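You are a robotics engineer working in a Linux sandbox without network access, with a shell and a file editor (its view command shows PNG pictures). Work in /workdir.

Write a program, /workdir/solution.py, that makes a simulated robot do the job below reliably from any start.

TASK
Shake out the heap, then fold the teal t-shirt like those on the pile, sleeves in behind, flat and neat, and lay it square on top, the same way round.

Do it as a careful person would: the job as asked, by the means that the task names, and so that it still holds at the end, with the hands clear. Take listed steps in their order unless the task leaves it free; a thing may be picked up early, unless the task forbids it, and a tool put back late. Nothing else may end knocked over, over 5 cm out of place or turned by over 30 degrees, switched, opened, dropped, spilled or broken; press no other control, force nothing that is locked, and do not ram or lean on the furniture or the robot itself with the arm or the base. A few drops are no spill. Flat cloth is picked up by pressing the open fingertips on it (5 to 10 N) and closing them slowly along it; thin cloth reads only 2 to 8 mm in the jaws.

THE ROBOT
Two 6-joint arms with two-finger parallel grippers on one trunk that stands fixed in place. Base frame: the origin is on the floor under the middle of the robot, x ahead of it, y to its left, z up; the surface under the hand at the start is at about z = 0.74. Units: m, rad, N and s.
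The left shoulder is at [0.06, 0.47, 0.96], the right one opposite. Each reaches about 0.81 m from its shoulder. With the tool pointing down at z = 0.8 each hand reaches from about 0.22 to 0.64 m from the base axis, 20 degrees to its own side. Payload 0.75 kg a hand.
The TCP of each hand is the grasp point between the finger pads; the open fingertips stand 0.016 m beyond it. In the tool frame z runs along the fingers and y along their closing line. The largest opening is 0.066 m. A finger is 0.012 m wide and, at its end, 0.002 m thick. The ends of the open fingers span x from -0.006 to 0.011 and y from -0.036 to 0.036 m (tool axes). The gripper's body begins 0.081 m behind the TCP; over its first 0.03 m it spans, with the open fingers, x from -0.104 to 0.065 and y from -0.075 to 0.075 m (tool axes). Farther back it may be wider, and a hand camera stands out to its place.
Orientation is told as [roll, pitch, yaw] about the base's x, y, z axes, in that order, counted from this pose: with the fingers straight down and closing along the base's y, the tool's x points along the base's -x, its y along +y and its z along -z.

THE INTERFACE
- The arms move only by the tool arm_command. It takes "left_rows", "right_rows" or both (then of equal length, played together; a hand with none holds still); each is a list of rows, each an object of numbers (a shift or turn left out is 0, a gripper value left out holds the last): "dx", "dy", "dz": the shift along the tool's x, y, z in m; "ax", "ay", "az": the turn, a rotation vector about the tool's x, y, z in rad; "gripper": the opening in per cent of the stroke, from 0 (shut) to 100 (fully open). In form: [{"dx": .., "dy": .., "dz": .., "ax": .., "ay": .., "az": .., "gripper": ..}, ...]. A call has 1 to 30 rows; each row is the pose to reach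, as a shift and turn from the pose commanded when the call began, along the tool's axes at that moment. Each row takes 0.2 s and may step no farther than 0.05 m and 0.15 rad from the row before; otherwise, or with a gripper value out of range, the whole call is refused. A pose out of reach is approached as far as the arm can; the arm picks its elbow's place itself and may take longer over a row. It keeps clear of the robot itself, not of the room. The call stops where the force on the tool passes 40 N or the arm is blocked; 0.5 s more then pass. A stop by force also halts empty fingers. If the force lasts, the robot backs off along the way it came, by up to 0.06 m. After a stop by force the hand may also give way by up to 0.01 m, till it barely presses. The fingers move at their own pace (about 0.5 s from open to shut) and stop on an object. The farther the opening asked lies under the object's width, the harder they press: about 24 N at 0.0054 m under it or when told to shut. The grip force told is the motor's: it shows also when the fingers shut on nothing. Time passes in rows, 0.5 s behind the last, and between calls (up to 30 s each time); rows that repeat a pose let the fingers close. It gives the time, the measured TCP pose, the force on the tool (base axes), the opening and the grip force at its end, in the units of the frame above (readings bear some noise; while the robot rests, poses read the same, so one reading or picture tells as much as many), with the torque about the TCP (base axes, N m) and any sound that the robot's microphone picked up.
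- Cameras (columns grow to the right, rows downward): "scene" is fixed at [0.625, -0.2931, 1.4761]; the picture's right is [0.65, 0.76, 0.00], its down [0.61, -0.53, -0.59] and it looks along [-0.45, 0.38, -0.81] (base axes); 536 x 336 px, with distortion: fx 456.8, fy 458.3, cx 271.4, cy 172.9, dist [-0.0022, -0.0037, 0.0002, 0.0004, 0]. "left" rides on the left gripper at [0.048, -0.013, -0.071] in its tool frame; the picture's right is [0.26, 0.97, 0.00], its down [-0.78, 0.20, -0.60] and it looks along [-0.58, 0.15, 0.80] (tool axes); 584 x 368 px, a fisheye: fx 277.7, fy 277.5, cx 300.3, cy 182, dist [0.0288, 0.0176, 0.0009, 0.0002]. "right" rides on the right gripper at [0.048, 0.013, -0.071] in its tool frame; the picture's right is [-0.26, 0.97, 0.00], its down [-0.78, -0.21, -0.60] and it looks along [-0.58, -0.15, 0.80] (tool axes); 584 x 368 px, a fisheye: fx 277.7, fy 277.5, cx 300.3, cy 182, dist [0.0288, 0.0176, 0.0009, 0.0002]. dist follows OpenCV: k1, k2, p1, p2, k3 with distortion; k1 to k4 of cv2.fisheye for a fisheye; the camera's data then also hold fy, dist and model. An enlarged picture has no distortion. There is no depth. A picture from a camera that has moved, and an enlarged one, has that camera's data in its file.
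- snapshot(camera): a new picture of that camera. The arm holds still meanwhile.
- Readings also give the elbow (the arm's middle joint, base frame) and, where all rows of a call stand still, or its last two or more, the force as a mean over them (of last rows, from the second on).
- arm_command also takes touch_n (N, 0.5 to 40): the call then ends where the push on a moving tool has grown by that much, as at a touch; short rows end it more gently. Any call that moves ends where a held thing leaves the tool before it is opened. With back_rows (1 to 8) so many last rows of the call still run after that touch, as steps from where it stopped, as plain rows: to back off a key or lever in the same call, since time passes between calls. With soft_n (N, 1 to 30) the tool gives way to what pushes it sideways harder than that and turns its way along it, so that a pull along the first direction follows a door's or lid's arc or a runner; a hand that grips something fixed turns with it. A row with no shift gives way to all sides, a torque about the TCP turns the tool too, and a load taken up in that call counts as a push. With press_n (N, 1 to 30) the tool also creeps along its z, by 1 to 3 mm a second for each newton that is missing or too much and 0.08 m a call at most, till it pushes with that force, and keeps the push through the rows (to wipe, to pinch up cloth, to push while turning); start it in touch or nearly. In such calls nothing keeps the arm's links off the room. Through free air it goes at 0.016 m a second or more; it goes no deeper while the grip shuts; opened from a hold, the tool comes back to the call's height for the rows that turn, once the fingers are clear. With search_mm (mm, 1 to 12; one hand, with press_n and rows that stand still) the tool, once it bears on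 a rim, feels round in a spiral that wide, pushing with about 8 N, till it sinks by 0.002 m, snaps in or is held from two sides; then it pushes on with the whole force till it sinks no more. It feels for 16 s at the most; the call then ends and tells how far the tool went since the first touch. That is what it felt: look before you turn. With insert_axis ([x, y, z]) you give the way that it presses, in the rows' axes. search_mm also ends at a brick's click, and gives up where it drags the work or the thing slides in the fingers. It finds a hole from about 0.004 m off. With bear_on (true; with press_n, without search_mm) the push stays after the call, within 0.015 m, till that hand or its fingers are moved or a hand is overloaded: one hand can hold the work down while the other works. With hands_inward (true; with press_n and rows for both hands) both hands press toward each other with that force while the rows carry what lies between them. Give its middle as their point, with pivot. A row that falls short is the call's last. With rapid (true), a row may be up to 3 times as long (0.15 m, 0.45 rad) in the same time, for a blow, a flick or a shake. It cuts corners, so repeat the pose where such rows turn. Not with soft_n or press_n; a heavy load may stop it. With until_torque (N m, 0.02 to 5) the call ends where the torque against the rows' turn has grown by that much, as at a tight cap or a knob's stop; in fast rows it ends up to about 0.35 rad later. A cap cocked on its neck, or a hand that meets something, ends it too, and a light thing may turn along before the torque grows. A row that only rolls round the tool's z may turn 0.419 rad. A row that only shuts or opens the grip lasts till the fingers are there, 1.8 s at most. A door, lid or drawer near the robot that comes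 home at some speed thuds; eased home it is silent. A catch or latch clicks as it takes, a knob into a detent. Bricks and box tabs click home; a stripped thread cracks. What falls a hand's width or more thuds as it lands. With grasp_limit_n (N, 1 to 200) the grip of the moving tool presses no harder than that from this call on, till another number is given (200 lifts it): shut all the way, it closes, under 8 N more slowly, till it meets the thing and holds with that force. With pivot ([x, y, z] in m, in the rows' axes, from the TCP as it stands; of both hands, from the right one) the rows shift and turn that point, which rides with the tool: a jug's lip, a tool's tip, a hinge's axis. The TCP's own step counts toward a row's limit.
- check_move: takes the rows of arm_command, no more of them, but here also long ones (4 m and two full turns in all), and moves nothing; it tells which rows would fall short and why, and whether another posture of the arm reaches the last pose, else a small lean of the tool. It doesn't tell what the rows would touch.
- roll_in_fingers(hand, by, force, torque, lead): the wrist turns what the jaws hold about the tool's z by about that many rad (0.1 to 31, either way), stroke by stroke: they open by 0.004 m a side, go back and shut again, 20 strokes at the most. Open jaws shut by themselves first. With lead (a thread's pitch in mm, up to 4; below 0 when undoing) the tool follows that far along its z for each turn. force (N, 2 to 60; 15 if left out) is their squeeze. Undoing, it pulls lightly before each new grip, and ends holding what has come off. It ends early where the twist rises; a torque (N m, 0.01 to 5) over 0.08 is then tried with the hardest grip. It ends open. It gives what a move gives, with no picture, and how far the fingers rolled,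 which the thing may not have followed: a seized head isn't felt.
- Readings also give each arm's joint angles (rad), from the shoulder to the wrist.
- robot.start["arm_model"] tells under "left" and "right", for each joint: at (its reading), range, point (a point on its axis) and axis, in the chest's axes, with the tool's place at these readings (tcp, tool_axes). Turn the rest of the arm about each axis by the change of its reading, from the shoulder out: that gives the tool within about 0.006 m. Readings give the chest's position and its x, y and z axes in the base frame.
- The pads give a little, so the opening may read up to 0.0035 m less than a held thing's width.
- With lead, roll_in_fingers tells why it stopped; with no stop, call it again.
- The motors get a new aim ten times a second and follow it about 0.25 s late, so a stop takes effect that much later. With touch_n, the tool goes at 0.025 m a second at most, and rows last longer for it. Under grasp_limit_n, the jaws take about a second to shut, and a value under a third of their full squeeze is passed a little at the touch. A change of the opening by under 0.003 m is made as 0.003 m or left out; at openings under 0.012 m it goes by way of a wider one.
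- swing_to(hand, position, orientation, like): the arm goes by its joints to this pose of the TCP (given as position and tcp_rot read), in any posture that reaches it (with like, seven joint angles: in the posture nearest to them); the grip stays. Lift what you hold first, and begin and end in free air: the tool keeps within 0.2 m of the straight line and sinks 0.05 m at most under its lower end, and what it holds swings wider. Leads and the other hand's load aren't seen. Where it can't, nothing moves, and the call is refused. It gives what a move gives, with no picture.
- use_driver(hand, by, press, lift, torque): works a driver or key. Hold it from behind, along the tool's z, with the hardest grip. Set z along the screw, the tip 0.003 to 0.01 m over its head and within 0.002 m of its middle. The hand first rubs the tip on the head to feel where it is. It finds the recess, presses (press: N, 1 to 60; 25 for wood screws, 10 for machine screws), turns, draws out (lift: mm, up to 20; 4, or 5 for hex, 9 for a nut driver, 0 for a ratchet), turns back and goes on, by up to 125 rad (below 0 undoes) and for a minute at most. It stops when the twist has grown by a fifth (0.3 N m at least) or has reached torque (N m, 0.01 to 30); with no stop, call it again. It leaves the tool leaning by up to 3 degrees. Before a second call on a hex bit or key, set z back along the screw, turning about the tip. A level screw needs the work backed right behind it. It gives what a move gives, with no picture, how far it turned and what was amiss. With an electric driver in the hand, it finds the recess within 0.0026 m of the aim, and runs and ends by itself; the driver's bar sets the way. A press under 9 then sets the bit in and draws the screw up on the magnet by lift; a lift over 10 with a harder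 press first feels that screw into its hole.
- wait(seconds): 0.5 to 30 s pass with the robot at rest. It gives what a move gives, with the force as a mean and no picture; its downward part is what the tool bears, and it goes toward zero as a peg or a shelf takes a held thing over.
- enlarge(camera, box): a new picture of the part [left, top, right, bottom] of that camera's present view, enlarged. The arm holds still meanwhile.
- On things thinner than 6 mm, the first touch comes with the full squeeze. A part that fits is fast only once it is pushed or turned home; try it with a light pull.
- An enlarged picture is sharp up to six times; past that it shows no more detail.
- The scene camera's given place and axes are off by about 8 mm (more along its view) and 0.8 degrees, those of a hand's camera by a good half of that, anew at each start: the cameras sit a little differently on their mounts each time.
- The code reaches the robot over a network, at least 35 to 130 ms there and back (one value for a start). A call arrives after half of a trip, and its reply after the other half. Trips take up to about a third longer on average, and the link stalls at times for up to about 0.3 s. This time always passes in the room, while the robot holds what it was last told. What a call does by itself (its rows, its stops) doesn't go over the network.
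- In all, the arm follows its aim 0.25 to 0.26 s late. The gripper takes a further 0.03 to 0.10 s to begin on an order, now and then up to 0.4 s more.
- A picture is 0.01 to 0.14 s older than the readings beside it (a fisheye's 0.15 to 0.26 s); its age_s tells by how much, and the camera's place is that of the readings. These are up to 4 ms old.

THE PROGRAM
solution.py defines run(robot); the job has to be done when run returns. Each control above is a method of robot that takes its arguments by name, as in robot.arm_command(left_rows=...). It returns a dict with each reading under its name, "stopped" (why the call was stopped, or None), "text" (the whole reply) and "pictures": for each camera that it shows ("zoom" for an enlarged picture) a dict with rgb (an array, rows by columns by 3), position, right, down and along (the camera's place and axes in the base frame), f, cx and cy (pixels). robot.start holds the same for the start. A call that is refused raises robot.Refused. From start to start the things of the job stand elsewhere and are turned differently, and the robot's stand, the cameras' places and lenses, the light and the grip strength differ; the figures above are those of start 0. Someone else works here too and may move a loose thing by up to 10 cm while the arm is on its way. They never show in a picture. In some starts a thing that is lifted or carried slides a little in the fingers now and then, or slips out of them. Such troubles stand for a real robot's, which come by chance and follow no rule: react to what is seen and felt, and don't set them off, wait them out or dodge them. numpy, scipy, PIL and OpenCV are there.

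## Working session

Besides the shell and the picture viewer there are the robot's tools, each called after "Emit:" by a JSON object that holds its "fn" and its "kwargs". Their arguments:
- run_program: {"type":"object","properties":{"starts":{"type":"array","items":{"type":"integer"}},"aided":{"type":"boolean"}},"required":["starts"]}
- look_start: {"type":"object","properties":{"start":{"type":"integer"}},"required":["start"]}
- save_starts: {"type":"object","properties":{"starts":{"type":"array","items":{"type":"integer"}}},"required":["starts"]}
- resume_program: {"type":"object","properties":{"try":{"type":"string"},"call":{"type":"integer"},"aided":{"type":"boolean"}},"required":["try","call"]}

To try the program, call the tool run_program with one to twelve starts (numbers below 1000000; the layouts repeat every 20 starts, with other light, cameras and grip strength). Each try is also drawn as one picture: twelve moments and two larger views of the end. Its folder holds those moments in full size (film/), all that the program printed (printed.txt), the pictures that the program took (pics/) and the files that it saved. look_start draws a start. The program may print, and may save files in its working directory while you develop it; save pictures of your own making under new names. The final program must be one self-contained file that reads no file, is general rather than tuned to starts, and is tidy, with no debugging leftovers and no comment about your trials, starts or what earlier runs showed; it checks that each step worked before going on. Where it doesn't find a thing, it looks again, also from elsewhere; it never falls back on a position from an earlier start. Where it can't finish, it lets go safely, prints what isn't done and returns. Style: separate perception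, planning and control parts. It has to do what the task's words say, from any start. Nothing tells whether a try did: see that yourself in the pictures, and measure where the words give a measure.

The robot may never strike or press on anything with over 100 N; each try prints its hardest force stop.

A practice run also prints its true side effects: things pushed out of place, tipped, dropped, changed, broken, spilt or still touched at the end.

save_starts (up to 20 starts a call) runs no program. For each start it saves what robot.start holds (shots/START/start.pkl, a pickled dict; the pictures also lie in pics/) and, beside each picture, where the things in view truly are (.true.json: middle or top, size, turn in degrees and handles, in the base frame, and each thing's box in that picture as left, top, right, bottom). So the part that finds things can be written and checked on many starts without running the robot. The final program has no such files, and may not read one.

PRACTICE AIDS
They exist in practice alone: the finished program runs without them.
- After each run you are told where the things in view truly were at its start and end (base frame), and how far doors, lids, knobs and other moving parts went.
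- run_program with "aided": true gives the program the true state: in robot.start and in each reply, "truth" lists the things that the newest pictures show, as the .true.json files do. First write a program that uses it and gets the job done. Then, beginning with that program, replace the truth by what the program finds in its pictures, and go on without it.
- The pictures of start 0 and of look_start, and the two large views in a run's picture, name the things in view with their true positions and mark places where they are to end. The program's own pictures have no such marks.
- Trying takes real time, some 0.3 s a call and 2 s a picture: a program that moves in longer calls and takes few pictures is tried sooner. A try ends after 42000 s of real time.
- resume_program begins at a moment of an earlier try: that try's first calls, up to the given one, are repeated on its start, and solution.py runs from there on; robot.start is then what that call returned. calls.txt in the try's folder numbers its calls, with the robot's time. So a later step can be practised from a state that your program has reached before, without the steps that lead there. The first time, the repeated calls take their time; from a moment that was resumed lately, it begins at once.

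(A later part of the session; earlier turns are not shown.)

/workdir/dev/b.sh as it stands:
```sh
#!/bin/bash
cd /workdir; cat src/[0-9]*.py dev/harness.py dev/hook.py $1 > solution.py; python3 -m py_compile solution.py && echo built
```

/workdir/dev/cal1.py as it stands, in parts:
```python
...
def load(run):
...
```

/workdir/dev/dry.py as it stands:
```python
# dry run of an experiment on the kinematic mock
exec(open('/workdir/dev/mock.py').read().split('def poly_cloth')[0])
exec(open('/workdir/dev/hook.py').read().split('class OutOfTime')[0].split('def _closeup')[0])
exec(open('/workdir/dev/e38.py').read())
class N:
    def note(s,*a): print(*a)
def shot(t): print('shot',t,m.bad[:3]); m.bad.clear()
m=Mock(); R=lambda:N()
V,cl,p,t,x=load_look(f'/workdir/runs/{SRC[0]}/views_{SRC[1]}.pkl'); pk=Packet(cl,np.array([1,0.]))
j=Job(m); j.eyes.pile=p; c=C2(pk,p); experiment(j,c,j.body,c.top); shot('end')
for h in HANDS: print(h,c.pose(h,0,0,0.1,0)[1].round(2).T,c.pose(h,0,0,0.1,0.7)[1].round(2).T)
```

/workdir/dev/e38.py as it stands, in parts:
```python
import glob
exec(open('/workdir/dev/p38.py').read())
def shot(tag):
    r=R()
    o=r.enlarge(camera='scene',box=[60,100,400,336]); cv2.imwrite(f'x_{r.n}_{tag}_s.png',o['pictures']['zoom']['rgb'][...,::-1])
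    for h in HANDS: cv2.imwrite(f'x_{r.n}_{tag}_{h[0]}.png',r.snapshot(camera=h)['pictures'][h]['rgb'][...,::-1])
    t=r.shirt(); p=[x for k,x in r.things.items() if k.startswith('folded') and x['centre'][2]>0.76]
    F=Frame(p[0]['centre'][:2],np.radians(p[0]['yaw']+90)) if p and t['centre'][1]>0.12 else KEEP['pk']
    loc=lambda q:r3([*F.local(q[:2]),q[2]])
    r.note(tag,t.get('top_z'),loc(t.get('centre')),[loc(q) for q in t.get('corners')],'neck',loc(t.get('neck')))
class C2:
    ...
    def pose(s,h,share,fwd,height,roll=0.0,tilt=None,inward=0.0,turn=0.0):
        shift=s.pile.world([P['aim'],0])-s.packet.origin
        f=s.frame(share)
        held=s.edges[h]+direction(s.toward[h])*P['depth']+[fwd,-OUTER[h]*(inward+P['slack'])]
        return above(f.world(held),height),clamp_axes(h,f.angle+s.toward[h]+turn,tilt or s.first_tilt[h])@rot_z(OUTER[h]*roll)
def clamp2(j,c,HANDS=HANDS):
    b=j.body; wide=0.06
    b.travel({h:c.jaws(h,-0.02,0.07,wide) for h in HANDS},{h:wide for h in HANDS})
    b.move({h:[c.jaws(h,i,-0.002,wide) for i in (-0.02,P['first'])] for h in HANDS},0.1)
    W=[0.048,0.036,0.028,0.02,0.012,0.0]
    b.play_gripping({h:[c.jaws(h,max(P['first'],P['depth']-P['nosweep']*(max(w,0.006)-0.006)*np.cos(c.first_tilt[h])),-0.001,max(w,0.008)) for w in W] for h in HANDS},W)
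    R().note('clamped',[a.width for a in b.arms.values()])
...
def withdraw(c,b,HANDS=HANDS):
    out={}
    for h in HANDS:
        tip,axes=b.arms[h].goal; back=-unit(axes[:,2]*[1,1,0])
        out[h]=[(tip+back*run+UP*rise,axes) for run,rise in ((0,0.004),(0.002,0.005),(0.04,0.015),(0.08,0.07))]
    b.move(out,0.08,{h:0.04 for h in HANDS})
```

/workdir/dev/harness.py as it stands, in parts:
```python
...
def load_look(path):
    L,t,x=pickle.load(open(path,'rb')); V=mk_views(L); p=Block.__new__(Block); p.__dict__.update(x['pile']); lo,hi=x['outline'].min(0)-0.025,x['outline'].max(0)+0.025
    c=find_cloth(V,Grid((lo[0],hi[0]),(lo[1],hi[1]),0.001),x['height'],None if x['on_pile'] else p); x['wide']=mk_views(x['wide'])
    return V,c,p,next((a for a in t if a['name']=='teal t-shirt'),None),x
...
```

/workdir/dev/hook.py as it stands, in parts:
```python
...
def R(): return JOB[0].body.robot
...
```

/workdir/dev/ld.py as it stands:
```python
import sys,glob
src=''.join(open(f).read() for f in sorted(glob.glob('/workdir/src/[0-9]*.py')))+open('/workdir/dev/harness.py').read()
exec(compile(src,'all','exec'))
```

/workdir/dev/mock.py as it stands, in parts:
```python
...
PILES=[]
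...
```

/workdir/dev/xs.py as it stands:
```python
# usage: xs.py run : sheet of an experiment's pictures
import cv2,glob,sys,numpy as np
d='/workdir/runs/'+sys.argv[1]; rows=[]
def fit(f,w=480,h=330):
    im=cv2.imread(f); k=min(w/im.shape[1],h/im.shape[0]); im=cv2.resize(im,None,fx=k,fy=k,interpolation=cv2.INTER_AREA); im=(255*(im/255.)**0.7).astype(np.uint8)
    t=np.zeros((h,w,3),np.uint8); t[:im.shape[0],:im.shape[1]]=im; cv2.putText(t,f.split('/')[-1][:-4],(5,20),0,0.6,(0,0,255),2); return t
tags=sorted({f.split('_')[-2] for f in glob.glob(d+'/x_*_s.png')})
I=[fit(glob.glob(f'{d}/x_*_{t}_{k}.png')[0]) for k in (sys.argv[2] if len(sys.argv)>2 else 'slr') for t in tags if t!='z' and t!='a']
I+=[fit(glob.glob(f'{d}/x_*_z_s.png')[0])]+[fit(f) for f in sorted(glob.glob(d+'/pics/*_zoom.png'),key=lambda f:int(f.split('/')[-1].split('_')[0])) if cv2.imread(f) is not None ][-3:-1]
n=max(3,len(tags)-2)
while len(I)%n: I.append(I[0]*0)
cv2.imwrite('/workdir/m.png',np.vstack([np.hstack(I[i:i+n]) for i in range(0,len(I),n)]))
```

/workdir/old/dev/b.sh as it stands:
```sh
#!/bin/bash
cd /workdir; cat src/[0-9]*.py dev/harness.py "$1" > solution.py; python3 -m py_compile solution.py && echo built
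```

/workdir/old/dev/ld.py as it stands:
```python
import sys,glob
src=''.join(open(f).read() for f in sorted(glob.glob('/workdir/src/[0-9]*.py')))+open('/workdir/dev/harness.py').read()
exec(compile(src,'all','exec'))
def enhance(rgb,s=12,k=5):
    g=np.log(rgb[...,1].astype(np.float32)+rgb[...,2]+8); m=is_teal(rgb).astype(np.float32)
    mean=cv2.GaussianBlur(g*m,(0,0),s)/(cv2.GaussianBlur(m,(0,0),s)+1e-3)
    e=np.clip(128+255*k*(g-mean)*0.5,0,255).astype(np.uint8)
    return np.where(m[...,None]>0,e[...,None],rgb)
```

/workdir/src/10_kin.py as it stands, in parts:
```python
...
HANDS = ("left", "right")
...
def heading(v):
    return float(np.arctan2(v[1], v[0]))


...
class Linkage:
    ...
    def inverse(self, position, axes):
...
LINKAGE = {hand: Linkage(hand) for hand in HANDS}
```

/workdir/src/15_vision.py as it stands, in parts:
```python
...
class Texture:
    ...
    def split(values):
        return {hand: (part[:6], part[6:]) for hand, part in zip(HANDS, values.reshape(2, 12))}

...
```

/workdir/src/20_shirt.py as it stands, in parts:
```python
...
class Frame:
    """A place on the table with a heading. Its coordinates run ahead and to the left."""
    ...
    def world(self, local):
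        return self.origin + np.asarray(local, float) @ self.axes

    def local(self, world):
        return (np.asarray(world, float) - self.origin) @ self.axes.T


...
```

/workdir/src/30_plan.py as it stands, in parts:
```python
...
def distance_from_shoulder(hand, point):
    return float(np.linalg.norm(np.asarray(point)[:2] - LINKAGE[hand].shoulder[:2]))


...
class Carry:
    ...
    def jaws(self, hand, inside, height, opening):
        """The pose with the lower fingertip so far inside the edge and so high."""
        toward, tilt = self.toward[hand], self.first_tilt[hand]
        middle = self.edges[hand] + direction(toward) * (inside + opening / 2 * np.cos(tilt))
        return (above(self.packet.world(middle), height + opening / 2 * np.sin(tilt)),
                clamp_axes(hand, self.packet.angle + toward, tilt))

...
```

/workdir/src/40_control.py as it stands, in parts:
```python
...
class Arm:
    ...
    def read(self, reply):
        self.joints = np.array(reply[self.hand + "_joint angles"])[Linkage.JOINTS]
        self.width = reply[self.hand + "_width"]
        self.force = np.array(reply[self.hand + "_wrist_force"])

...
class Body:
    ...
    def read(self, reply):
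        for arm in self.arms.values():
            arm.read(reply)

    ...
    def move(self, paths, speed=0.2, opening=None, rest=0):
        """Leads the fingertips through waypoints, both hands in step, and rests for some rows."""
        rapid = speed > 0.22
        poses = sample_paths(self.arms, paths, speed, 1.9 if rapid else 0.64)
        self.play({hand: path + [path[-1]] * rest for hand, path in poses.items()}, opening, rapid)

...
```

View /workdir/m.png

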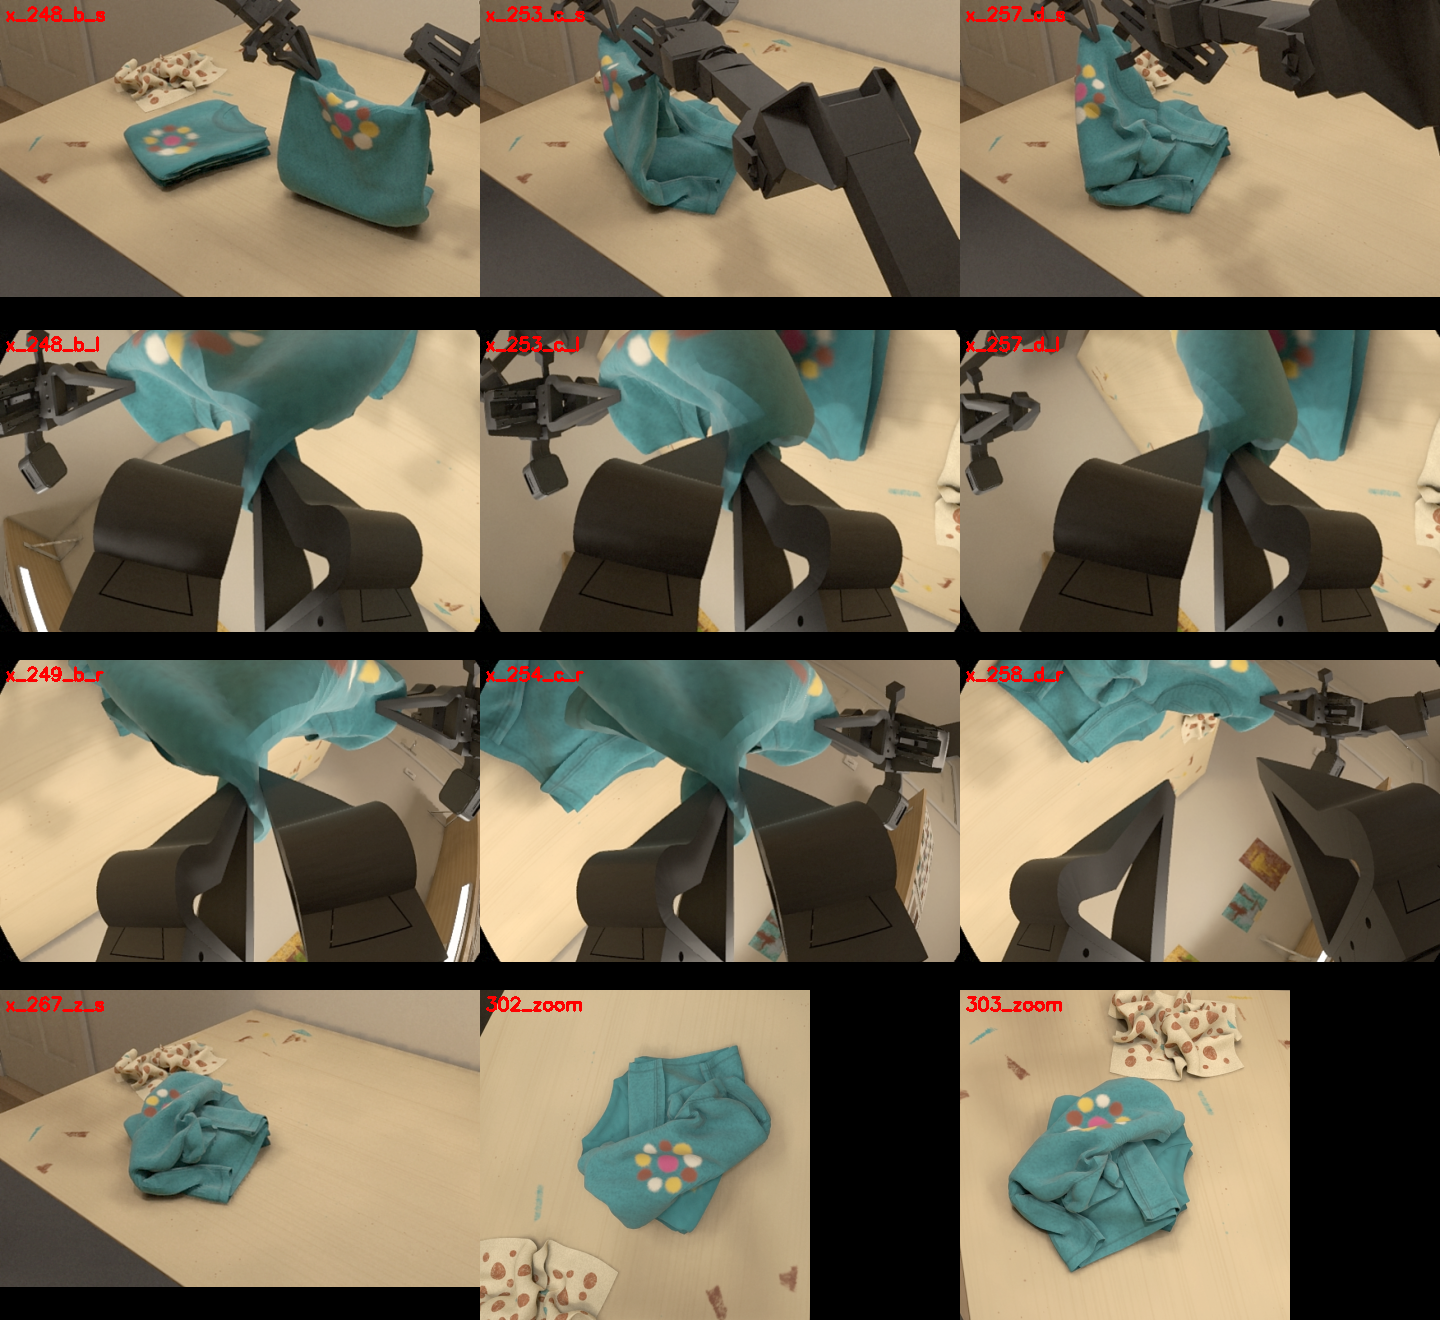

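```bash
cd /workdir && cut -c1-260 runs/041_start22/log.txt | head -40; sed -n 1,40p dev/mock.py
```

```text
  # PACKET [0.561, -0.039, 8.695, 0.235, 0.197] fill 0.983 out 0.017 print 0.001 overhang 0.321
  # P {'ahead': (0.04, 0.03), 'toward': 1.1, 'toward_l': -1.25, 'tl': 0.66, 'tr': 0.78, 'depth': 0.028, 'first': 0.004, 'nosweep': 1.0, 'slack': 0.002, 'aim': 0.0, 'stage': 0.15}
241 arm_command t=349.3 real=2 rapid=True | l n=8 [0.5844, 0.0759, 0.8539] F=[1.5, 0.4, 0.8] w=0.0597 | r n=8 [0.6031, -0.1522, 0.853] F=[-0.2, -0.7, 1.2] w=0.0601 
242 arm_command t=350.9 real=5  | l n=5 [0.5988, 0.0533, 0.7853] F=[-3.9, 3.0, 1.5] w=0.0597 | r n=5 [0.6145, -0.1243, 0.7813] F=[-4.3, -1.6, 0.6] w=0.0601 
243 arm_command t=353.0 real=19  | l n=6 [0.603, 0.0514, 0.7707] F=[-4.2, 2.0, 0.8] w=0.0035 | r n=6 [0.6198, -0.1216, 0.7644] F=[-4.3, -1.6, 1.9] w=0.0035 
  # clamped [0.0035, 0.0035]
244 enlarge t=353.0 real=1 camera=scene box=[60, 100, 400, 336] 1.41 times; it has an f, cx and cy of its own
245 snapshot t=353.0 real=2 camera=left 
246 snapshot t=353.0 real=2 camera=right 
  # a 0.783 [-0.013, -0.0, 0.754] [[-0.111, 0.114, 0.759], [-0.102, -0.113, 0.757], [0.095, -0.099, 0.761], [0.109, 0.084, 0.751]] neck [0.116, 0.001, 0.746]
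247 arm_command t=355.7 real=24  | l n=9 [0.5215, 0.0539, 0.9506] F=[3.3, -2.1, -1.1] w=0.0035 | r n=9 [0.534, -0.1223, 0.9467] F=[2.7, 1.9, -0.8] w=0.0035 
248 enlarge t=355.7 real=1 camera=scene box=[60, 100, 400, 336] 1.41 times; it has an f, cx and cy of its own
249 snapshot t=355.7 real=1 camera=left 
250 snapshot t=355.7 real=2 camera=right 
  # b 0.955 [-0.041, 0.009, 0.841] [[-0.084, 0.122, 0.803], [-0.09, -0.102, 0.809], [0.043, -0.086, 0.742], [0.041, 0.085, 0.744]] neck [0.018, 0.015, 0.88]
251 arm_command t=359.5 real=36  | l n=15 [0.4541, 0.3575, 0.961] F=[3.0, 0.4, -0.5] w=0.0035 | r n=15 [0.4126, 0.193, 0.9396] F=[-3.5, -5.5, -0.3] w=0.0035 
  # reach 5.0
252 arm_command t=360.5 real=11  | l n=2 [0.4541, 0.3575, 0.961] F=[2.7, 0.2, -1.1] w=0.0035 | r n=2 [0.4126, 0.193, 0.9396] F=[-1.9, -4.7, 0.0] w=0.0035 
253 enlarge t=360.5 real=1 camera=scene box=[60, 100, 400, 336] 1.41 times; it has an f, cx and cy of its own
254 snapshot t=360.5 real=2 camera=left 
255 snapshot t=360.5 real=2 camera=right 
  # c 0.958 [-0.051, -0.032, 0.852] [[-0.104, 0.045, 0.903], [-0.039, -0.194, 0.742], [0.091, -0.087, 0.79], [-0.007, 0.088, 0.931]] neck [-0.008, 0.008, 0.876]
256 arm_command t=363.0 real=22  | r n=8 [0.3742, 0.121, 1.0031] F=[1.8, 3.2, 0.0] w=0.0406 
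257 enlarge t=363.0 real=1 camera=scene box=[60, 100, 400, 336] 1.41 times; it has an f, cx and cy of its own
258 snapshot t=363.0 real=1 camera=left 
259 snapshot t=363.0 real=1 camera=right 
  # d 0.958 [-0.052, -0.023, 0.827] [[-0.158, -0.074, 0.765], [-0.045, -0.187, 0.742], [0.091, -0.082, 0.789], [-0.008, 0.09, 0.932]] neck [-0.001, 0.043, 0.865]
260 arm_command t=366.4 real=29  | l n=13 [0.5611, 0.3339, 0.8267] F=[-3.8, 0.0, 1.1] w=0.0035 
261 arm_command t=368.6 real=14  | l n=8 [0.5549, 0.4113, 0.893] F=[-0.5, 0.3, -1.4] w=0.0406 
262 arm_command t=371.2 real=2 rapid=True | l n=9 [0.2755, 0.2105, 1.4093] F=[-0.9, 1.1, -2.4] w=0.0659 | r n=9 [0.2426, -0.2094, 1.387] F=[0.6, 0.6, -2.7] w=0.0659 
263 snapshot t=371.2 real=1 camera=left 
264 snapshot t=371.2 real=1 camera=right 
265 enlarge t=371.2 real=1 camera=left box=[181, 219, 351, 368] 2.82 times; it has an f, cx and cy of its own
266 enlarge t=371.2 real=1 camera=right box=[233, 41, 376, 142] 3.68 times; it has an f, cx and cy of its own
  # LOOK 266 area 0.0392 pile [0.485, 0.264, -17.023, 0.21, 0.172, 0.032] truth [0.3, 0.842, [0.498, 0.32, 0.786]] [([0.479, 0.263], -107.0), ([0.489, 0.264], -109.0)] rss 167
  # PACKET [0.47, 0.228, -49.813, 0.202, 0.26] fill 0.748 out 0.029 print inf overhang 0.117
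267 enlarge t=371.2 real=0 camera=scene box=[60, 100, 400, 336] 1.41 times; it has an f, cx and cy of its own
268 snapshot t=371.2 real=1 camera=left 
269 snapshot t=371.2 real=1 camera=right 
  # z 0.842 [-0.028, -0.02, 0.793] [[-0.149, -0.094, 0.765], [-0.047, -0.185, 0.742], [0.089, 0.075, 0.786], [-0.022, 0.112, 0.79]] neck [0.002, 0.06, 0.786]
exec(open('/workdir/dev/ld.py').read())
PILES=[]
for s in range(20):
    for cam in ('scene','left'):
        P=[x for x in json.load(open(glob.glob(f'/workdir/shots/{s}/pics/*{cam}*.true.json')[0]))['things'] if x['name'].startswith('folded')]
        if P: break
    p=max(P,key=lambda x:x['centre'][2]); a=np.radians(p['yaw']+90); PILES.append(Block(np.array(p['centre'][:2])-0.004*direction(a),a,0.213,0.176,0.036))
class Mock:
    Refused=RuntimeError
    def __init__(s):
        s.cmd={h:LINKAGE[h].forward(Eyes.OVERLOOK[h]) for h in HANDS}; s.w={h:0.066 for h in HANDS}; s.bad=[]; s.t=0; s.start=s.reply(); s.tag=''
    def true(s,h):
        q=LINKAGE[h].inverse(*s.cmd[h]); return q+LINKAGE[h].sag(q)
    def reply(s):
        o={'stopped':None,'text':''}
        for h in HANDS:
            o[h+'_joint angles']=np.insert(s.true(h),2,0); o[h+'_width']=max(s.w[h],0.005); o[h+'_wrist_force']=[0,0,max(0,(0.742-LINKAGE[h].forward(s.true(h))[0][2])/LINKAGE[h].give(s.cmd[h][0][:2]))]
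        return o
    def arm_command(s,**k):
        H=[h for h in HANDS if h+'_rows' in k]; o=dict(s.cmd); n=len(k[H[0]+'_rows']); s.t+=0.2*n+0.6
        for i in range(2 if 'touch_n' in k else n):
            for h in H:
                r=k[h+'_rows'][i]; p,R=o[h]; R2=R@rot_about([r.get(a,0.) for a in('ax','ay','az')]); q0=s.true(h)
                s.cmd[h]=(p-TIP*R[:,2]+R@[r.get(a,0.) for a in('dx','dy','dz')]+TIP*R2[:,2],R2)
                if 'gripper' in r: s.w[h]=r['gripper']*STROKE/100
                q=LINKAGE[h].inverse(*s.cmd[h]); miss=np.linalg.norm(LINKAGE[h].forward(q)[0]-s.cmd[h][0])
                if miss>0.002 or np.any(q<Linkage.LOW-[0.2,0,0.3,0.1,0.1,0.1]) or np.any(q>Linkage.HIGH+0.06): s.bad.append((s.tag,h,'reach',s.cmd[h][0].round(3),q.round(2),round(miss,3)))
                if np.abs(s.true(h)-q0).max()>(0.9 if k.get('rapid') else 0.5): s.bad.append((s.tag,h,'jump',s.cmd[h][0].round(3),(s.true(h)-q0).round(2)))
            F={h:LINKAGE[h].frames(s.true(h)) for h in HANDS}
            S={h:np.vstack([np.linspace(F[h][0],F[h][1],8),np.linspace(F[h][1],F[h][2]-0.1*F[h][3][:,2],4)]) for h in HANDS}
            d=np.linalg.norm(S['left'][:,None]-S['right'][None],axis=-1).min()
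            if d<0.15: s.bad.append((s.tag,'both','near',round(d,3)))
        return s.reply()
def poly_cloth(P,step=0.002):
    g=Grid((P[:,0].min()-0.03,P[:,0].max()+0.03),(P[:,1].min()-0.03,P[:,1].max()+0.03),step); m=g.fill(P); return Cloth(g,m,m)
def sym(P): P=np.array(P); return np.vstack([P,P[::-1]*[1,-1]])
FLAT=sym(list(NECKLINE)+[[-0.046,0.132],[-0.075,0.18],[-0.185,0.195],[-0.185,0.155],[-0.43,0.14]])
STRIP=sym(list(NECKLINE)+[[-0.03,0.09],[-0.22,0.098],[-0.43,0.085]])
class S: pass
def fake_shirt(frame,up,hem=True):
```

```bash
cd /workdir && cat > dev/p38.py <<'E'
SRC=('036_start22',240)
P=dict(ahead=(0.04,0.03),toward=1.1,toward_l=-1.25,tl=0.66,tr=0.78,depth=0.032,first=0.012,nosweep=1.0,slack=0.002,aim=0.0,stage=0.15,press=0.009)
KEYS=np.array([(-0.105,0.15,0.7),(-0.105,0.125,0.7),(-0.06,0.09,0.6),(-0.02,0.05,0.4),(0,0.025,0.3),(0,0.012,0)])
def key(u): return [np.interp(u,np.arange(len(KEYS)),k) for k in KEYS.T]
def lay(c,h,u,top):
    f,z,r=key(u); return c.pose(h,1,f,top+z,r,np.interp(u,[0.5,2],[0.85,1.1]) if h=='right' else 0.85,turn=0.3*(h=='right'))
def experiment(j,c,b,top):
    clamp2(j,c); shot('a')
    b.move({h:[c.pose(h,0,-0.005,0.035,0.2),c.pose(h,0,-0.04,0.1,0.5,0.85),c.pose(h,0.03,-0.07,top+0.15,0.7,0.85)] for h in HANDS},0.15,rest=1); shot('b')
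    b.move({h:[c.pose(h,s,-0.07-0.035*s,top+0.15,0.7,0.85,turn=0.3*s*(h=='right')) for s in (0.3,0.65,1.0)] for h in HANDS},0.15,rest=2); shot('c')
    U=np.arange(0.25,5.01,0.25); Q=[LINKAGE['right'].inverse(*lay(c,'right',u,top)) for u in U]; n=next((i for i,q in enumerate(Q) if q[2]<0.45),len(U)); R().note('reach',n,len(U),np.array(Q)[::3])
    b.move({h:[lay(c,h,u,top) for u in U[:n]] for h in HANDS},0.1,rest=1); shot('d')
    withdraw(c,b,['right'])
    if n<len(U): b.move({'left':[lay(c,'left',u,top) for u in U[n:]]},0.1,rest=1)
    withdraw(c,b,['left'])
E
python3 - <<'E'
import re
s=open('/workdir/dev/e38.py').read()
s=s.replace("[c.jaws(h,i,-0.002,wide) for i in (-0.02,P['first'])]","[c.jaws(h,i,-P['press'],wide) for i in (-0.02,P['first'])]").replace("np.cos(c.first_tilt[h])),-0.001,max(w,0.008))","np.cos(c.first_tilt[h])),-P['press'],max(w,0.008))")
open('/workdir/dev/e38.py','w').write(s)
E
dev/b.sh dev/e38.py && python3 dev/dry.py | head -20
```

```text
built
clamped [0.005, 0.005]
shot a []
shot b []
shot c []
reach 0 20 [[ 1.103  1.198  0.197 -0.     0.896  0.871]
 [ 1.103  1.168  0.359 -0.001  0.681  0.871]
 [ 1.047  1.115  0.63   0.145  0.343  0.782]
 [ 0.995  1.201  0.58   0.354  0.28   0.681]
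 [ 0.956  1.341  0.385  0.397  0.345  0.752]
 [ 0.932  1.464  0.197  0.387  0.414  0.836]
 [ 0.932  1.48   0.197  0.401  0.399  1.045]]
shot d []
shot end []
left [[-0.89 -0.46 -0.  ]
 [-0.36  0.7  -0.61]
 [ 0.28 -0.55 -0.79]] [[-0.91  0.11 -0.39]
 [ 0.3   0.83 -0.47]
 [ 0.28 -0.55 -0.79]]
right [[-0.95  0.31 -0.  ]
 [ 0.22  0.68  0.7 ]
```

```bash
cd /workdir && python3 - <<'E'
s=open('/workdir/dev/p38.py').read()
s=s.replace("np.interp(u,[0.5,2],[0.85,1.1]) if h=='right'","1.1 if h=='right'").replace("[c.pose(h,s,-0.07-0.035*s,top+0.15,0.7,0.85,turn","[c.pose(h,s,-0.07-0.035*s,top+0.15,0.7,0.85+0.25*(s==1)*(h=='right'),turn").replace("q[2]<0.45","q[2]<0.3")
open('/workdir/dev/p38.py','w').write(s)
E
python3 dev/dry.py | head -14
```

```text
clamped [0.005, 0.005]
shot a []
shot b []
shot c []
reach 13 20 [[ 1.103  0.996  0.739 -0.001  0.306  0.872]
 [ 1.103  1.018  0.761 -0.002  0.263  0.872]
 [ 1.047  1.096  0.695  0.199  0.257  0.728]
 [ 0.995  1.201  0.58   0.354  0.28   0.681]
 [ 0.956  1.341  0.385  0.397  0.345  0.752]
 [ 0.932  1.464  0.197  0.387  0.414  0.836]
 [ 0.932  1.48   0.197  0.401  0.399  1.045]]
shot d [('', 'right', 'jump', array([0.479, 0.203, 0.871]), array([ 0.  , -0.  ,  0.11,  1.45, -0.16, -1.43])), ('', 'right', 'reach', array([0.487, 0.2  , 0.865]), array([ 0.99,  1.2 ,  0.71,  2.89,  0.13, -1.8 ]), np.float64(0.0)), ('', 'right', 'jump', array([0.487, 0.2  , 0.865]), array([-0.  ,  0.03,  0.01,  1.03,  0.08, -1.  ]))]
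shot end [('', 'right', 'reach', array([0.494, 0.198, 0.872]), array([ 0.99,  1.22,  0.71,  3.09,  0.22, -1.95]), np.float64(0.0)), ('', 'right', 'reach', array([0.493, 0.186, 0.875]), array([ 0.98,  1.14,  0.83,  2.96,  0.2 , -1.81]), np.float64(0.0)), ('', 'right', 'reach', array([0.485, 0.173, 0.878]), array([ 0.98,  1.06,  0.97,  2.98,  0.25, -1.84]), np.float64(0.0))]
left [[-0.89 -0.46 -0.  ]
```

```bash
cd /workdir && python3 - <<'E'
s=open('/workdir/dev/p38.py').read()
s=s.replace("1.1 if h=='right'","np.interp(u,[1,4],[0.95,1.05]) if h=='right'").replace("0.85+0.25*","0.85+0.1*").replace("aim=0.0,","aim=-0.01,aim_left=-0.02,")
open('/workdir/dev/p38.py','w').write(s)
E
python3 dev/dry.py | head -14
```

```text
clamped [0.005, 0.005]
shot a []
shot b []
shot c []
reach 20 20 [[ 1.115  0.943  0.75  -0.02   0.499  0.895]
 [ 1.115  0.959  0.781 -0.022  0.451  0.897]
 [ 1.057  1.013  0.779  0.103  0.376  0.824]
 [ 1.004  1.089  0.742  0.264  0.323  0.767]
 [ 0.963  1.172  0.682  0.426  0.293  0.713]
 [ 0.938  1.235  0.632  0.563  0.27   0.642]
 [ 0.938  1.258  0.619  0.583  0.262  0.846]]
shot d [('', 'right', 'jump', array([0.494, 0.178, 0.838]), array([-0.  , -0.  ,  0.12,  0.57, -0.18, -0.54])), ('', 'right', 'reach', array([0.49 , 0.18 , 0.836]), array([ 0.97,  1.17,  0.82,  2.78,  0.15, -1.59]), np.float64(0.0)), ('', 'right', 'jump', array([0.49 , 0.18 , 0.836]), array([ 0.02,  0.01,  0.07,  1.78,  0.03, -1.77]))]
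shot end [('', 'right', 'reach', array([0.494, 0.178, 0.833]), array([ 0.98,  1.2 ,  0.85,  3.1 ,  0.29, -1.59]), np.float64(0.0)), ('', 'right', 'reach', array([0.493, 0.168, 0.841]), array([ 0.96,  1.13,  0.93,  2.95,  0.23, -1.44]), np.float64(0.0)), ('', 'right', 'reach', array([0.485, 0.154, 0.845]), array([ 0.96,  1.06,  1.06,  2.99,  0.3 , -1.49]), np.float64(0.0))]
left [[-0.89 -0.46 -0.  ]
```

```bash
cd /workdir && python3 - <<'E'
import pickle,glob
d=pickle.load(open('shots/0/start.pkl','rb'))
for j in d['arm_model']['right']['joints'] if 'joints' in d['arm_model']['right'] else d['arm_model']['right'].items(): print(j)
exec(open('/workdir/dev/mock.py').read().split('class Mock')[0])
for i,p in enumerate(PILES):
    print(i,r3 if 0 else np.round([*p.origin,np.degrees(p.angle)],3),[round(distance_from_shoulder('right',p.world(q)),3) for q in ([0.04,-0.07],[0,-0.07],[-0.09,-0.07],[-0.105,0])])
E
```

```text
('at', [0.73269, 0.2234, 0.0, 1.43326, 0.00017, 1.50796, 0.72728])
('range', [[-3.05433, 3.05433], [-1.81514, 1.22173], [0.0, 0.0], [0.03491, 3.10669], [-3.05433, 3.05433], [-1.8326, 2.19911], [-3.05433, 3.05433]])
('point', [[0.06, -0.47, -0.0481], [0.06, -0.47, 0.0], [0.06, -0.47, 0.0], [0.1526, -0.3867, 0.2793], [0.3007, -0.2534, 0.2622], [0.3748, -0.1868, 0.2536], [0.373, -0.1884, 0.1489]])
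('axis', [[0.0, 0.0, 1.0], [-0.6689, 0.7434, 0.0], [0.0, 0.0, 0.0], [-0.6689, 0.7434, 0.0], [0.7406, 0.6664, -0.0858], [-0.6689, 0.7434, 0.0002], [-0.0173, -0.0153, -0.9997]])
('slides', [False, False, False, False, False, False, False])
('tcp', [0.3714, -0.1898, 0.0539])
('tool_axes', [[-0.9999, -0.0044, 0.0166], [-0.0047, 0.9999, -0.0152], [-0.0165, -0.0153, -0.9997]])
0 [ 0.407  0.291 15.   ] [0.811, 0.784, 0.726, 0.774]
1 [0.45  0.252 8.   ] [0.792, 0.766, 0.712, 0.763]
2 [  0.475   0.264 -17.   ] [0.786, 0.775, 0.759, 0.827]
3 [ 0.47   0.241 25.   ] [0.818, 0.783, 0.707, 0.738]
4 [ 0.428  0.276 19.   ] [0.815, 0.784, 0.719, 0.761]
5 [ 0.471  0.277 -4.   ] [0.809, 0.79, 0.753, 0.814]
6 [ 0.465  0.288 -3.   ] [0.816, 0.797, 0.76, 0.821]
7 [  0.418   0.252 -11.   ] [0.751, 0.738, 0.718, 0.784]
8 [  0.433   0.272 -14.   ] [0.773, 0.762, 0.746, 0.814]
9 [0.388 0.261 5.   ] [0.762, 0.741, 0.697, 0.755]
10 [ 0.45   0.281 31.   ] [0.847, 0.812, 0.733, 0.759]
11 [ 0.412  0.29  13.   ] [0.81, 0.784, 0.728, 0.778]
12 [ 0.442  0.287 -4.   ] [0.802, 0.784, 0.751, 0.813]
13 [  0.425   0.279 -15.   ] [0.774, 0.765, 0.751, 0.82]
14 [0.407 0.251 8.   ] [0.768, 0.743, 0.693, 0.747]
15 [  0.469   0.253 -16.   ] [0.774, 0.763, 0.745, 0.813]
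16 [  0.422   0.276 -22.   ] [0.764, 0.76, 0.759, 0.829]
17 [ 0.473  0.298 -9.   ] [0.821, 0.806, 0.778, 0.843]
18 [ 0.45   0.282 25.   ] [0.84, 0.807, 0.734, 0.767]
19 [0.471 0.303 0.   ] [0.835, 0.814, 0.773, 0.831]
```

```bash
cd /workdir && python3 - <<'E'
s=open('/workdir/dev/p38.py').read()
s=s.replace("aim_left=-0.02,","aim_left=-0.035,").replace("[0.95,1.05]","[0.95,1.0]")
open('/workdir/dev/p38.py','w').write(s)
E
python3 dev/dry.py | head -14 | cut -c1-300
```

```text
clamped [0.005, 0.005]
shot a []
shot b []
shot c []
reach 20 20 [[ 1.11   0.862  0.906 -0.015  0.424  0.888]
 [ 1.11   0.882  0.931 -0.016  0.379  0.89 ]
 [ 1.051  0.942  0.913  0.131  0.328  0.792]
 [ 0.998  1.019  0.868  0.303  0.295  0.722]
 [ 0.956  1.099  0.806  0.455  0.281  0.675]
 [ 0.931  1.159  0.756  0.562  0.273  0.632]
 [ 0.931  1.18   0.748  0.587  0.263  0.831]]
shot d []
shot end []
left [[-0.89 -0.46 -0.  ]
```

Emit:
{"fn": "resume_program", "kwargs": {"try": "036_start22", "call": 240, "aided": true}}

```text
start 22: the program ran to its end; ended at 371 s after 28 calls; force stops 0; side effects: none; picture: runs/042_start22/film.png
truly, at the start (base frame, m): teal t-shirt middle [0.455, -0.054, 0.771], its own corners (two of the hem, then the upper outer ends) [[0.464, -0.014, 0.741], [0.483, -0.064, 0.742], [0.467, -0.174, 0.741], [0.399, -0.017, 0.741]], the middle of its top edge [0.455, -0.078, 0.783], 20% lying open; folded teal t-shirt middle [0.479, 0.263, 0.771], turned -107.0 degrees; folded teal t-shirt middle [0.489, 0.264, 0.75], turned -109.0 degrees
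truly, at the end (base frame, m): teal t-shirt middle [0.446, 0.244, 0.792], its own corners (two of the hem, then the upper outer ends) [[0.495, 0.27, 0.797], [0.463, 0.163, 0.781], [0.407, 0.204, 0.787], [0.496, 0.269, 0.802]], the middle of its top edge [0.552, 0.215, 0.785], 32% lying open
```

```bash
cd /workdir && grep -v 'snapshot\|enlarge' runs/042_start22/log.txt | cut -c1-230; python3 dev/xs.py 042_start22
```

```text
  # PACKET [0.561, -0.039, 8.695, 0.235, 0.197] fill 0.983 out 0.017 print 0.001 overhang 0.321
  # P {'ahead': (0.04, 0.03), 'toward': 1.1, 'toward_l': -1.25, 'tl': 0.66, 'tr': 0.78, 'depth': 0.032, 'first': 0.012, 'nosweep': 1.0, 'slack': 0.002, 'aim': -0.01, 'aim_left': -0.035, 'stage': 0.15, 'press': 0.009}
241 arm_command t=349.4 real=2 rapid=True | l n=8 [0.5839, 0.0754, 0.8532] F=[1.7, 0.2, 0.8] w=0.0597 | r n=8 [0.6039, -0.152, 0.8538] F=[-0.1, -0.7, 1.2] w=0.0601 
242 arm_command t=351.1 real=5  | l n=6 [0.6017, 0.045, 0.7784] F=[-4.1, 3.0, 1.5] w=0.0597 | r n=6 [0.6249, -0.1277, 0.778] F=[-5.8, -5.0, 3.8] w=0.0601 
243 arm_command t=353.2 real=18  | l n=6 [0.6053, 0.0446, 0.7667] F=[-4.5, 2.3, 2.4] w=0.0066 | r n=6 [0.6241, -0.1183, 0.7609] F=[-3.3, -1.8, 3.8] w=0.0035 
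  # clamped [0.0066, 0.0035]
  # a 0.784 [-0.009, -0.001, 0.755] [[-0.102, 0.116, 0.757], [-0.099, -0.112, 0.759], [0.095, -0.096, 0.763], [0.113, 0.081, 0.752]] neck [0.117, 0.0, 0.746]
247 arm_command t=355.9 real=26  | l n=9 [0.5223, 0.0487, 0.9502] F=[3.4, -2.3, -1.2] w=0.0059 | r n=9 [0.5332, -0.1197, 0.9458] F=[2.7, 2.1, -0.8] w=0.0035 
  # b 0.963 [-0.054, 0.024, 0.871] [[-0.084, 0.146, 0.833], [-0.067, -0.088, 0.893], [0.011, -0.064, 0.942], [0.026, 0.08, 0.949]] neck [0.022, 0.011, 0.891]
251 arm_command t=359.5 real=32  | l n=14 [0.4347, 0.3224, 0.9604] F=[3.0, 0.0, -0.8] w=0.0059 | r n=14 [0.3929, 0.1657, 0.9408] F=[-3.2, -4.8, -0.6] w=0.0035 
  # c 0.965 [-0.085, -0.028, 0.875] [[-0.117, -0.126, 0.807], [0.019, -0.094, 0.774], [-0.008, 0.037, 0.95], [-0.116, 0.095, 0.833]] neck [-0.011, -0.029, 0.888]
  # reach 20 20 [[ 1.11   0.862  0.906 -0.015  0.424  0.888]
 [ 1.11   0.882  0.931 -0.016  0.379  0.89 ]
 [ 1.051  0.942  0.913  0.131  0.328  0.792]
 [ 0.998  1.019  0.868  0.303  0.295  0.722]
 [ 0.956  1.099  0.806  0.455  0.281  0.675]
 [ 0.931  1.159  0.756  0.562  0.273  0.632]
 [ 0.931  1.18   0.748  0.587  0.263  0.831]]
255 arm_command t=362.8 real=33  | l n=12 [0.5409, 0.2967, 0.8277] F=[-2.8, 0.4, 0.3] w=0.0059 | r n=12 [0.4949, 0.1356, 0.8075] F=[-1.5, -1.5, 1.3] w=0.0035 
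  # d 0.834 [-0.026, -0.028, 0.794] [[-0.113, -0.136, 0.758], [0.076, -0.111, 0.793], [0.092, 0.058, 0.789], [-0.106, 0.094, 0.796]] neck [0.084, -0.025, 0.785]
259 arm_command t=365.3 real=24  | r n=8 [0.4563, 0.0647, 0.8723] F=[1.6, 2.5, -2.3] w=0.0406 
260 arm_command t=367.6 real=11  | l n=8 [0.5342, 0.3734, 0.8948] F=[0.4, 0.3, -0.9] w=0.0398 
261 arm_command t=370.1 real=1 rapid=True | l n=10 [0.2718, 0.208, 1.4087] F=[0.1, 0.5, -2.3] w=0.0659 | r n=10 [0.2468, -0.2098, 1.3842] F=[-0.2, -0.8, -2.8] w=0.0659 
  # LOOK 265 area 0.0464 pile [0.485, 0.264, -17.023, 0.21, 0.172, 0.032] truth [0.32, 0.828, [0.552, 0.215, 0.785]] [([0.479, 0.263], -107.0), ([0.489, 0.264], -109.0)] rss 167
  # PACKET [0.466, 0.242, -20.331, 0.219, 0.222] fill 0.951 out 0.021 print 0.012 overhang 0.058
  # z 0.828 [-0.026, -0.028, 0.792] [[-0.115, -0.136, 0.757], [0.075, -0.113, 0.793], [0.092, 0.058, 0.784], [-0.108, 0.094, 0.794]] neck [0.084, -0.025, 0.785]
  # END 370.1 [([0.446, 0.244, 0.792], None), ([0.479, 0.263, 0.771], -107.0), ([0.489, 0.264, 0.75], -109.0)]
```

View /workdir/m.png

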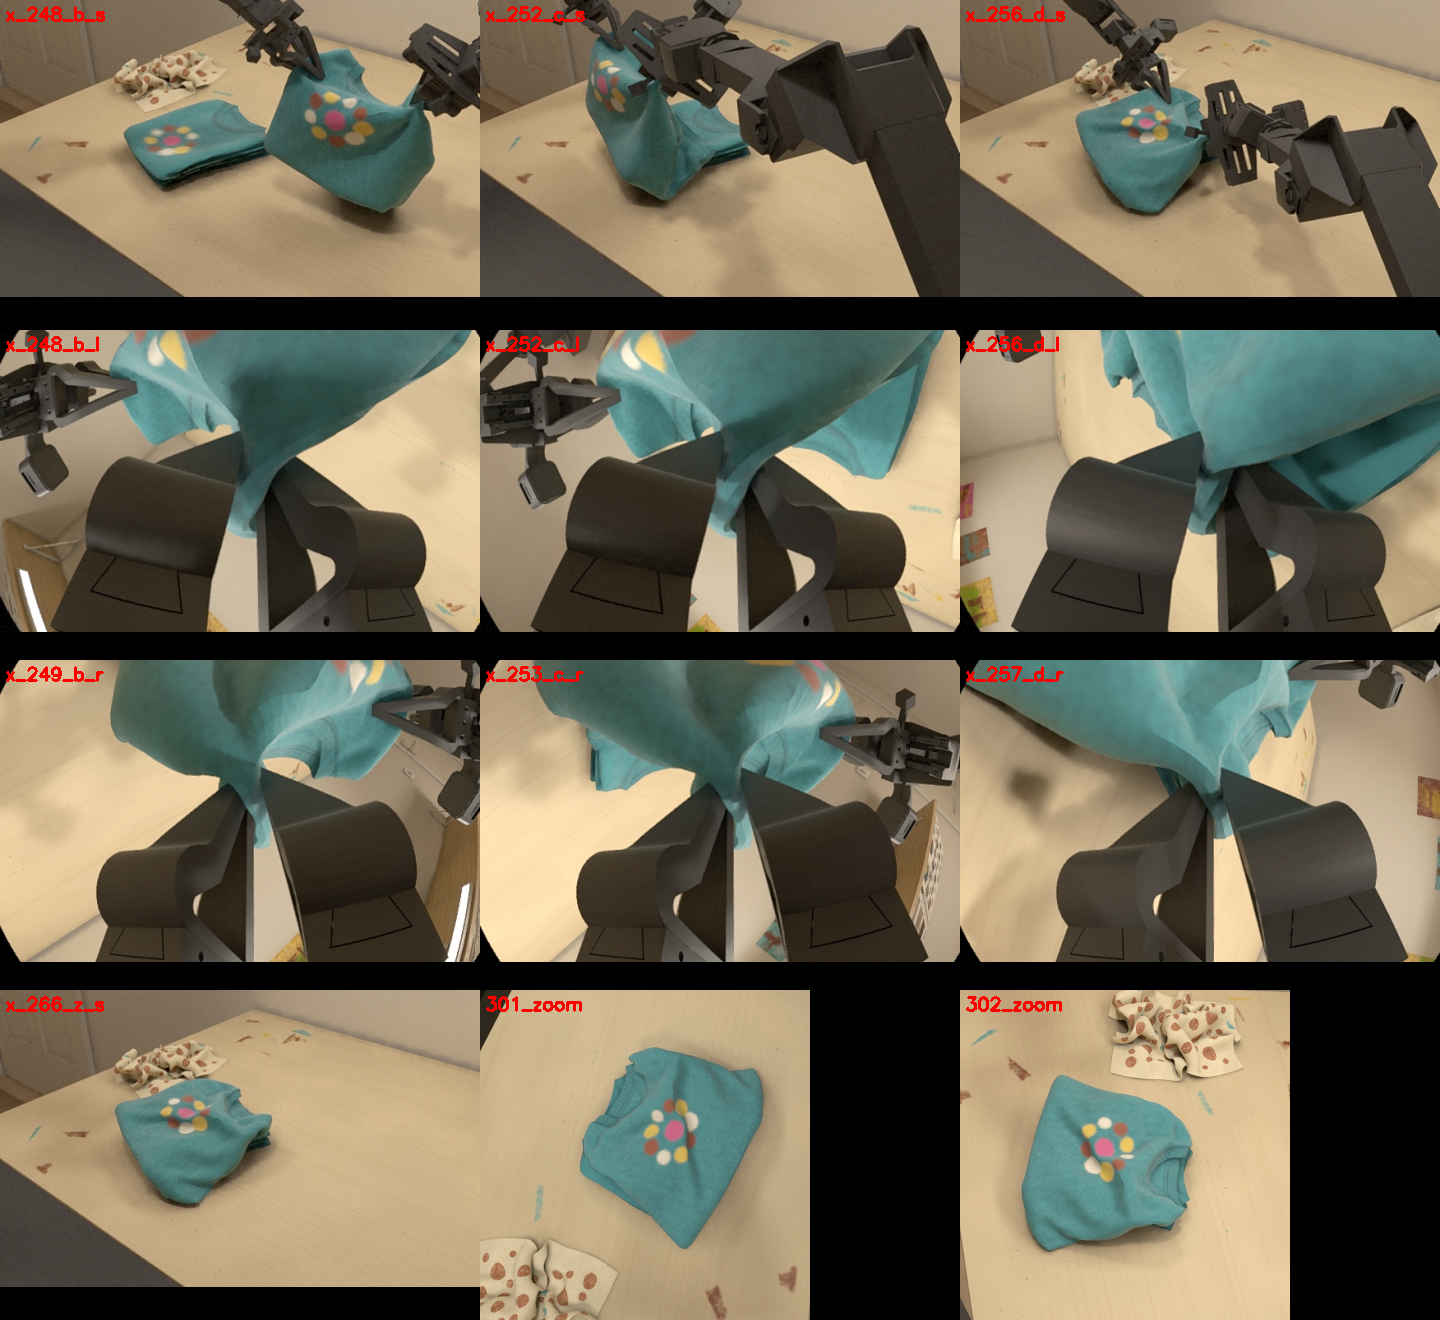

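```bash
cd /workdir && cat > dev/e.py <<'E'
exec(open('/workdir/dev/ld.py').read())
for s in (13,15,16,19,20,22,23,12):
    F=sorted(glob.glob(f'/workdir/runs/036_start{s}/views_*.pkl'))
    if len(F)<3: continue
    out=[]
    for f in F[-3:-1]:
        V,c,p,t,x=load_look(f); out.append((f[-7:-4],c,t))
    (n0,c0,t0),(n1,c1,t1)=out
    neck=np.array(t0['neck'][:2]); hem=np.mean(t0['own_corners'][:2],0)[:2]; Fr=Frame(neck,heading(hem-neck))
    loc=lambda q:np.round([*Fr.local(q[:2]),q[2]-0.74],3).tolist()
    print(s,n0,'strip own',[loc(q) for q in t0['own_corners']],'top',t0['top_z'],'ext',Fr.local(c0.outline).min(0),Fr.local(c0.outline).max(0))
    print('   ',n1,'packet own',[loc(q) for q in t1['own_corners']],'neck',loc(t1['neck']),'top',t1['top_z'],'ext',Fr.local(c1.outline).min(0),Fr.local(c1.outline).max(0)); print('      corners',[loc(q) for q in t1['corners']])
print(t1)
E
python3 dev/e.py
```

```text
13 280 strip own [[0.397, 0.051, 0.02], [0.39, -0.051, 0.013], [0.101, -0.0, 0.016], [0.12, -0.012, 0.031]] top 0.774 ext [-0.014 -0.112] [0.402 0.096]
    294 packet own [[0.324, 0.033, 0.008], [0.318, -0.059, 0.006], [0.322, -0.04, 0.007], [0.288, 0.035, 0.009]] neck [0.405, 0.013, 0.005] top 0.783 ext [ 0.158 -0.116] [0.407 0.105]
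      corners [[0.182, 0.105, 0.018], [0.185, -0.112, 0.017], [0.401, -0.088, 0.007], [0.382, 0.112, 0.003]]
15 206 strip own [[0.343, 0.106, 0.002], [0.34, -0.106, 0.025], [0.104, -0.042, 0.031], [0.141, -0.008, 0.038]] top 0.779 ext [-0.016 -0.118] [0.399 0.1  ]
    221 packet own [[0.256, 0.112, 0.002], [0.287, -0.079, 0.025], [0.284, -0.061, 0.023], [0.192, 0.066, 0.02]] neck [0.355, 0.046, 0.004] top 0.778 ext [ 0.141 -0.108] [0.374 0.114]
      corners [[0.157, 0.111, 0.023], [0.16, -0.105, 0.018], [0.376, -0.058, 0.017], [0.336, 0.115, 0.021]]
16 224 strip own [[0.403, 0.033, 0.018], [0.384, -0.033, 0.02], [0.098, 0.015, 0.012], [0.123, -0.017, 0.021]] top 0.772 ext [-0.016 -0.113] [0.409 0.099]
    238 packet own [[0.32, 0.02, 0.011], [0.302, -0.042, 0.011], [0.293, -0.03, 0.013], [0.256, 0.111, 0.001]] neck [0.375, 0.023, 0.009] top 0.778 ext [ 0.147 -0.123] [0.382 0.113]
      corners [[0.157, 0.092, 0.01], [0.175, -0.123, 0.034], [0.389, -0.073, 0.014], [0.353, 0.114, 0.007]]
19 230 strip own [[0.397, 0.054, 0.02], [0.36, -0.054, 0.029], [0.119, -0.018, 0.027], [0.15, 0.064, 0.032]] top 0.785 ext [-0.014 -0.1  ] [0.408 0.111]
    244 packet own [[0.309, 0.028, 0.015], [0.301, -0.039, 0.014], [0.301, -0.032, 0.011], [0.235, 0.1, 0.001]] neck [0.384, 0.018, 0.002] top 0.778 ext [ 0.144 -0.103] [0.387 0.129]
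      corners [[0.149, 0.095, 0.018], [0.169, -0.104, 0.012], [0.384, -0.073, 0.011], [0.355, 0.124, 0.007]]
20 204 strip own [[0.396, 0.048, 0.009], [0.377, -0.048, 0.027], [0.109, -0.015, 0.021], [0.138, -0.019, 0.023]] top 0.779 ext [-0.011 -0.12 ] [0.408 0.099]
    218 packet own [[0.329, 0.036, 0.009], [0.309, -0.04, 0.007], [0.302, -0.059, 0.011], [0.254, 0.051, 0.02]] neck [0.393, 0.033, 0.002] top 0.776 ext [ 0.16  -0.101] [0.399 0.133]
      corners [[0.176, 0.129, 0.016], [0.17, -0.104, 0.015], [0.389, -0.074, 0.013], [0.371, 0.12, 0.007]]
22 218 strip own [[0.387, 0.039, 0.016], [0.383, -0.039, 0.022], [0.12, -0.019, 0.028], [0.102, 0.016, 0.027]] top 0.785 ext [-0.002 -0.111] [0.406 0.097]
    240 packet own [[0.312, 0.044, 0.009], [0.319, -0.031, 0.016], [0.298, -0.064, 0.009], [0.311, 0.042, 0.013]] neck [0.405, 0.004, 0.006] top 0.779 ext [ 0.167 -0.128] [0.411 0.094]
      corners [[0.164, 0.098, 0.016], [0.195, -0.127, 0.014], [0.395, -0.098, 0.02], [0.392, 0.085, 0.015]]
23 201 strip own [[0.391, 0.046, 0.011], [0.359, -0.046, 0.027], [0.099, 0.004, 0.028], [0.156, 0.055, 0.027]] top 0.776 ext [-0.013 -0.11 ] [0.405 0.106]
    216 packet own [[0.309, 0.048, 0.012], [0.288, -0.045, 0.02], [0.307, -0.074, 0.013], [0.235, 0.135, 0.001]] neck [0.389, 0.06, 0.002] top 0.781 ext [ 0.146 -0.089] [0.391 0.18 ]
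      corners [[0.151, 0.125, 0.025], [0.172, -0.079, 0.016], [0.395, -0.049, 0.014], [0.328, 0.177, 0.016]]
12 225 strip own [[0.395, 0.02, 0.017], [0.366, -0.02, 0.017], [0.103, -0.0, 0.01], [0.117, -0.015, 0.022]] top 0.782 ext [-0.019 -0.124] [0.408 0.091]
    240 packet own [[0.304, 0.03, 0.02], [0.277, -0.015, 0.013], [0.307, -0.004, 0.015], [0.269, 0.039, 0.02]] neck [0.402, 0.015, 0.003] top 0.782 ext [ 0.154 -0.124] [0.403 0.112]
      corners [[0.17, 0.096, 0.02], [0.173, -0.122, 0.031], [0.401, -0.088, 0.004], [0.381, 0.106, 0.017]]
{'name': 'teal t-shirt', 'centre': [0.541, -0.035, 0.752], 'corners': [[0.43, 0.044, 0.76], [0.472, -0.17, 0.771], [0.69, -0.097, 0.744], [0.636, 0.091, 0.757]], 'top_z': 0.782, 'own_corners': [[0.574, 0.002, 0.76], [0.555, -0.047, 0.753], [0.583, -0.03, 0.755], [0.538, 0.005, 0.76]], 'lies_open': 0.37, 'neck': [0.673, 0.005, 0.743]}
```

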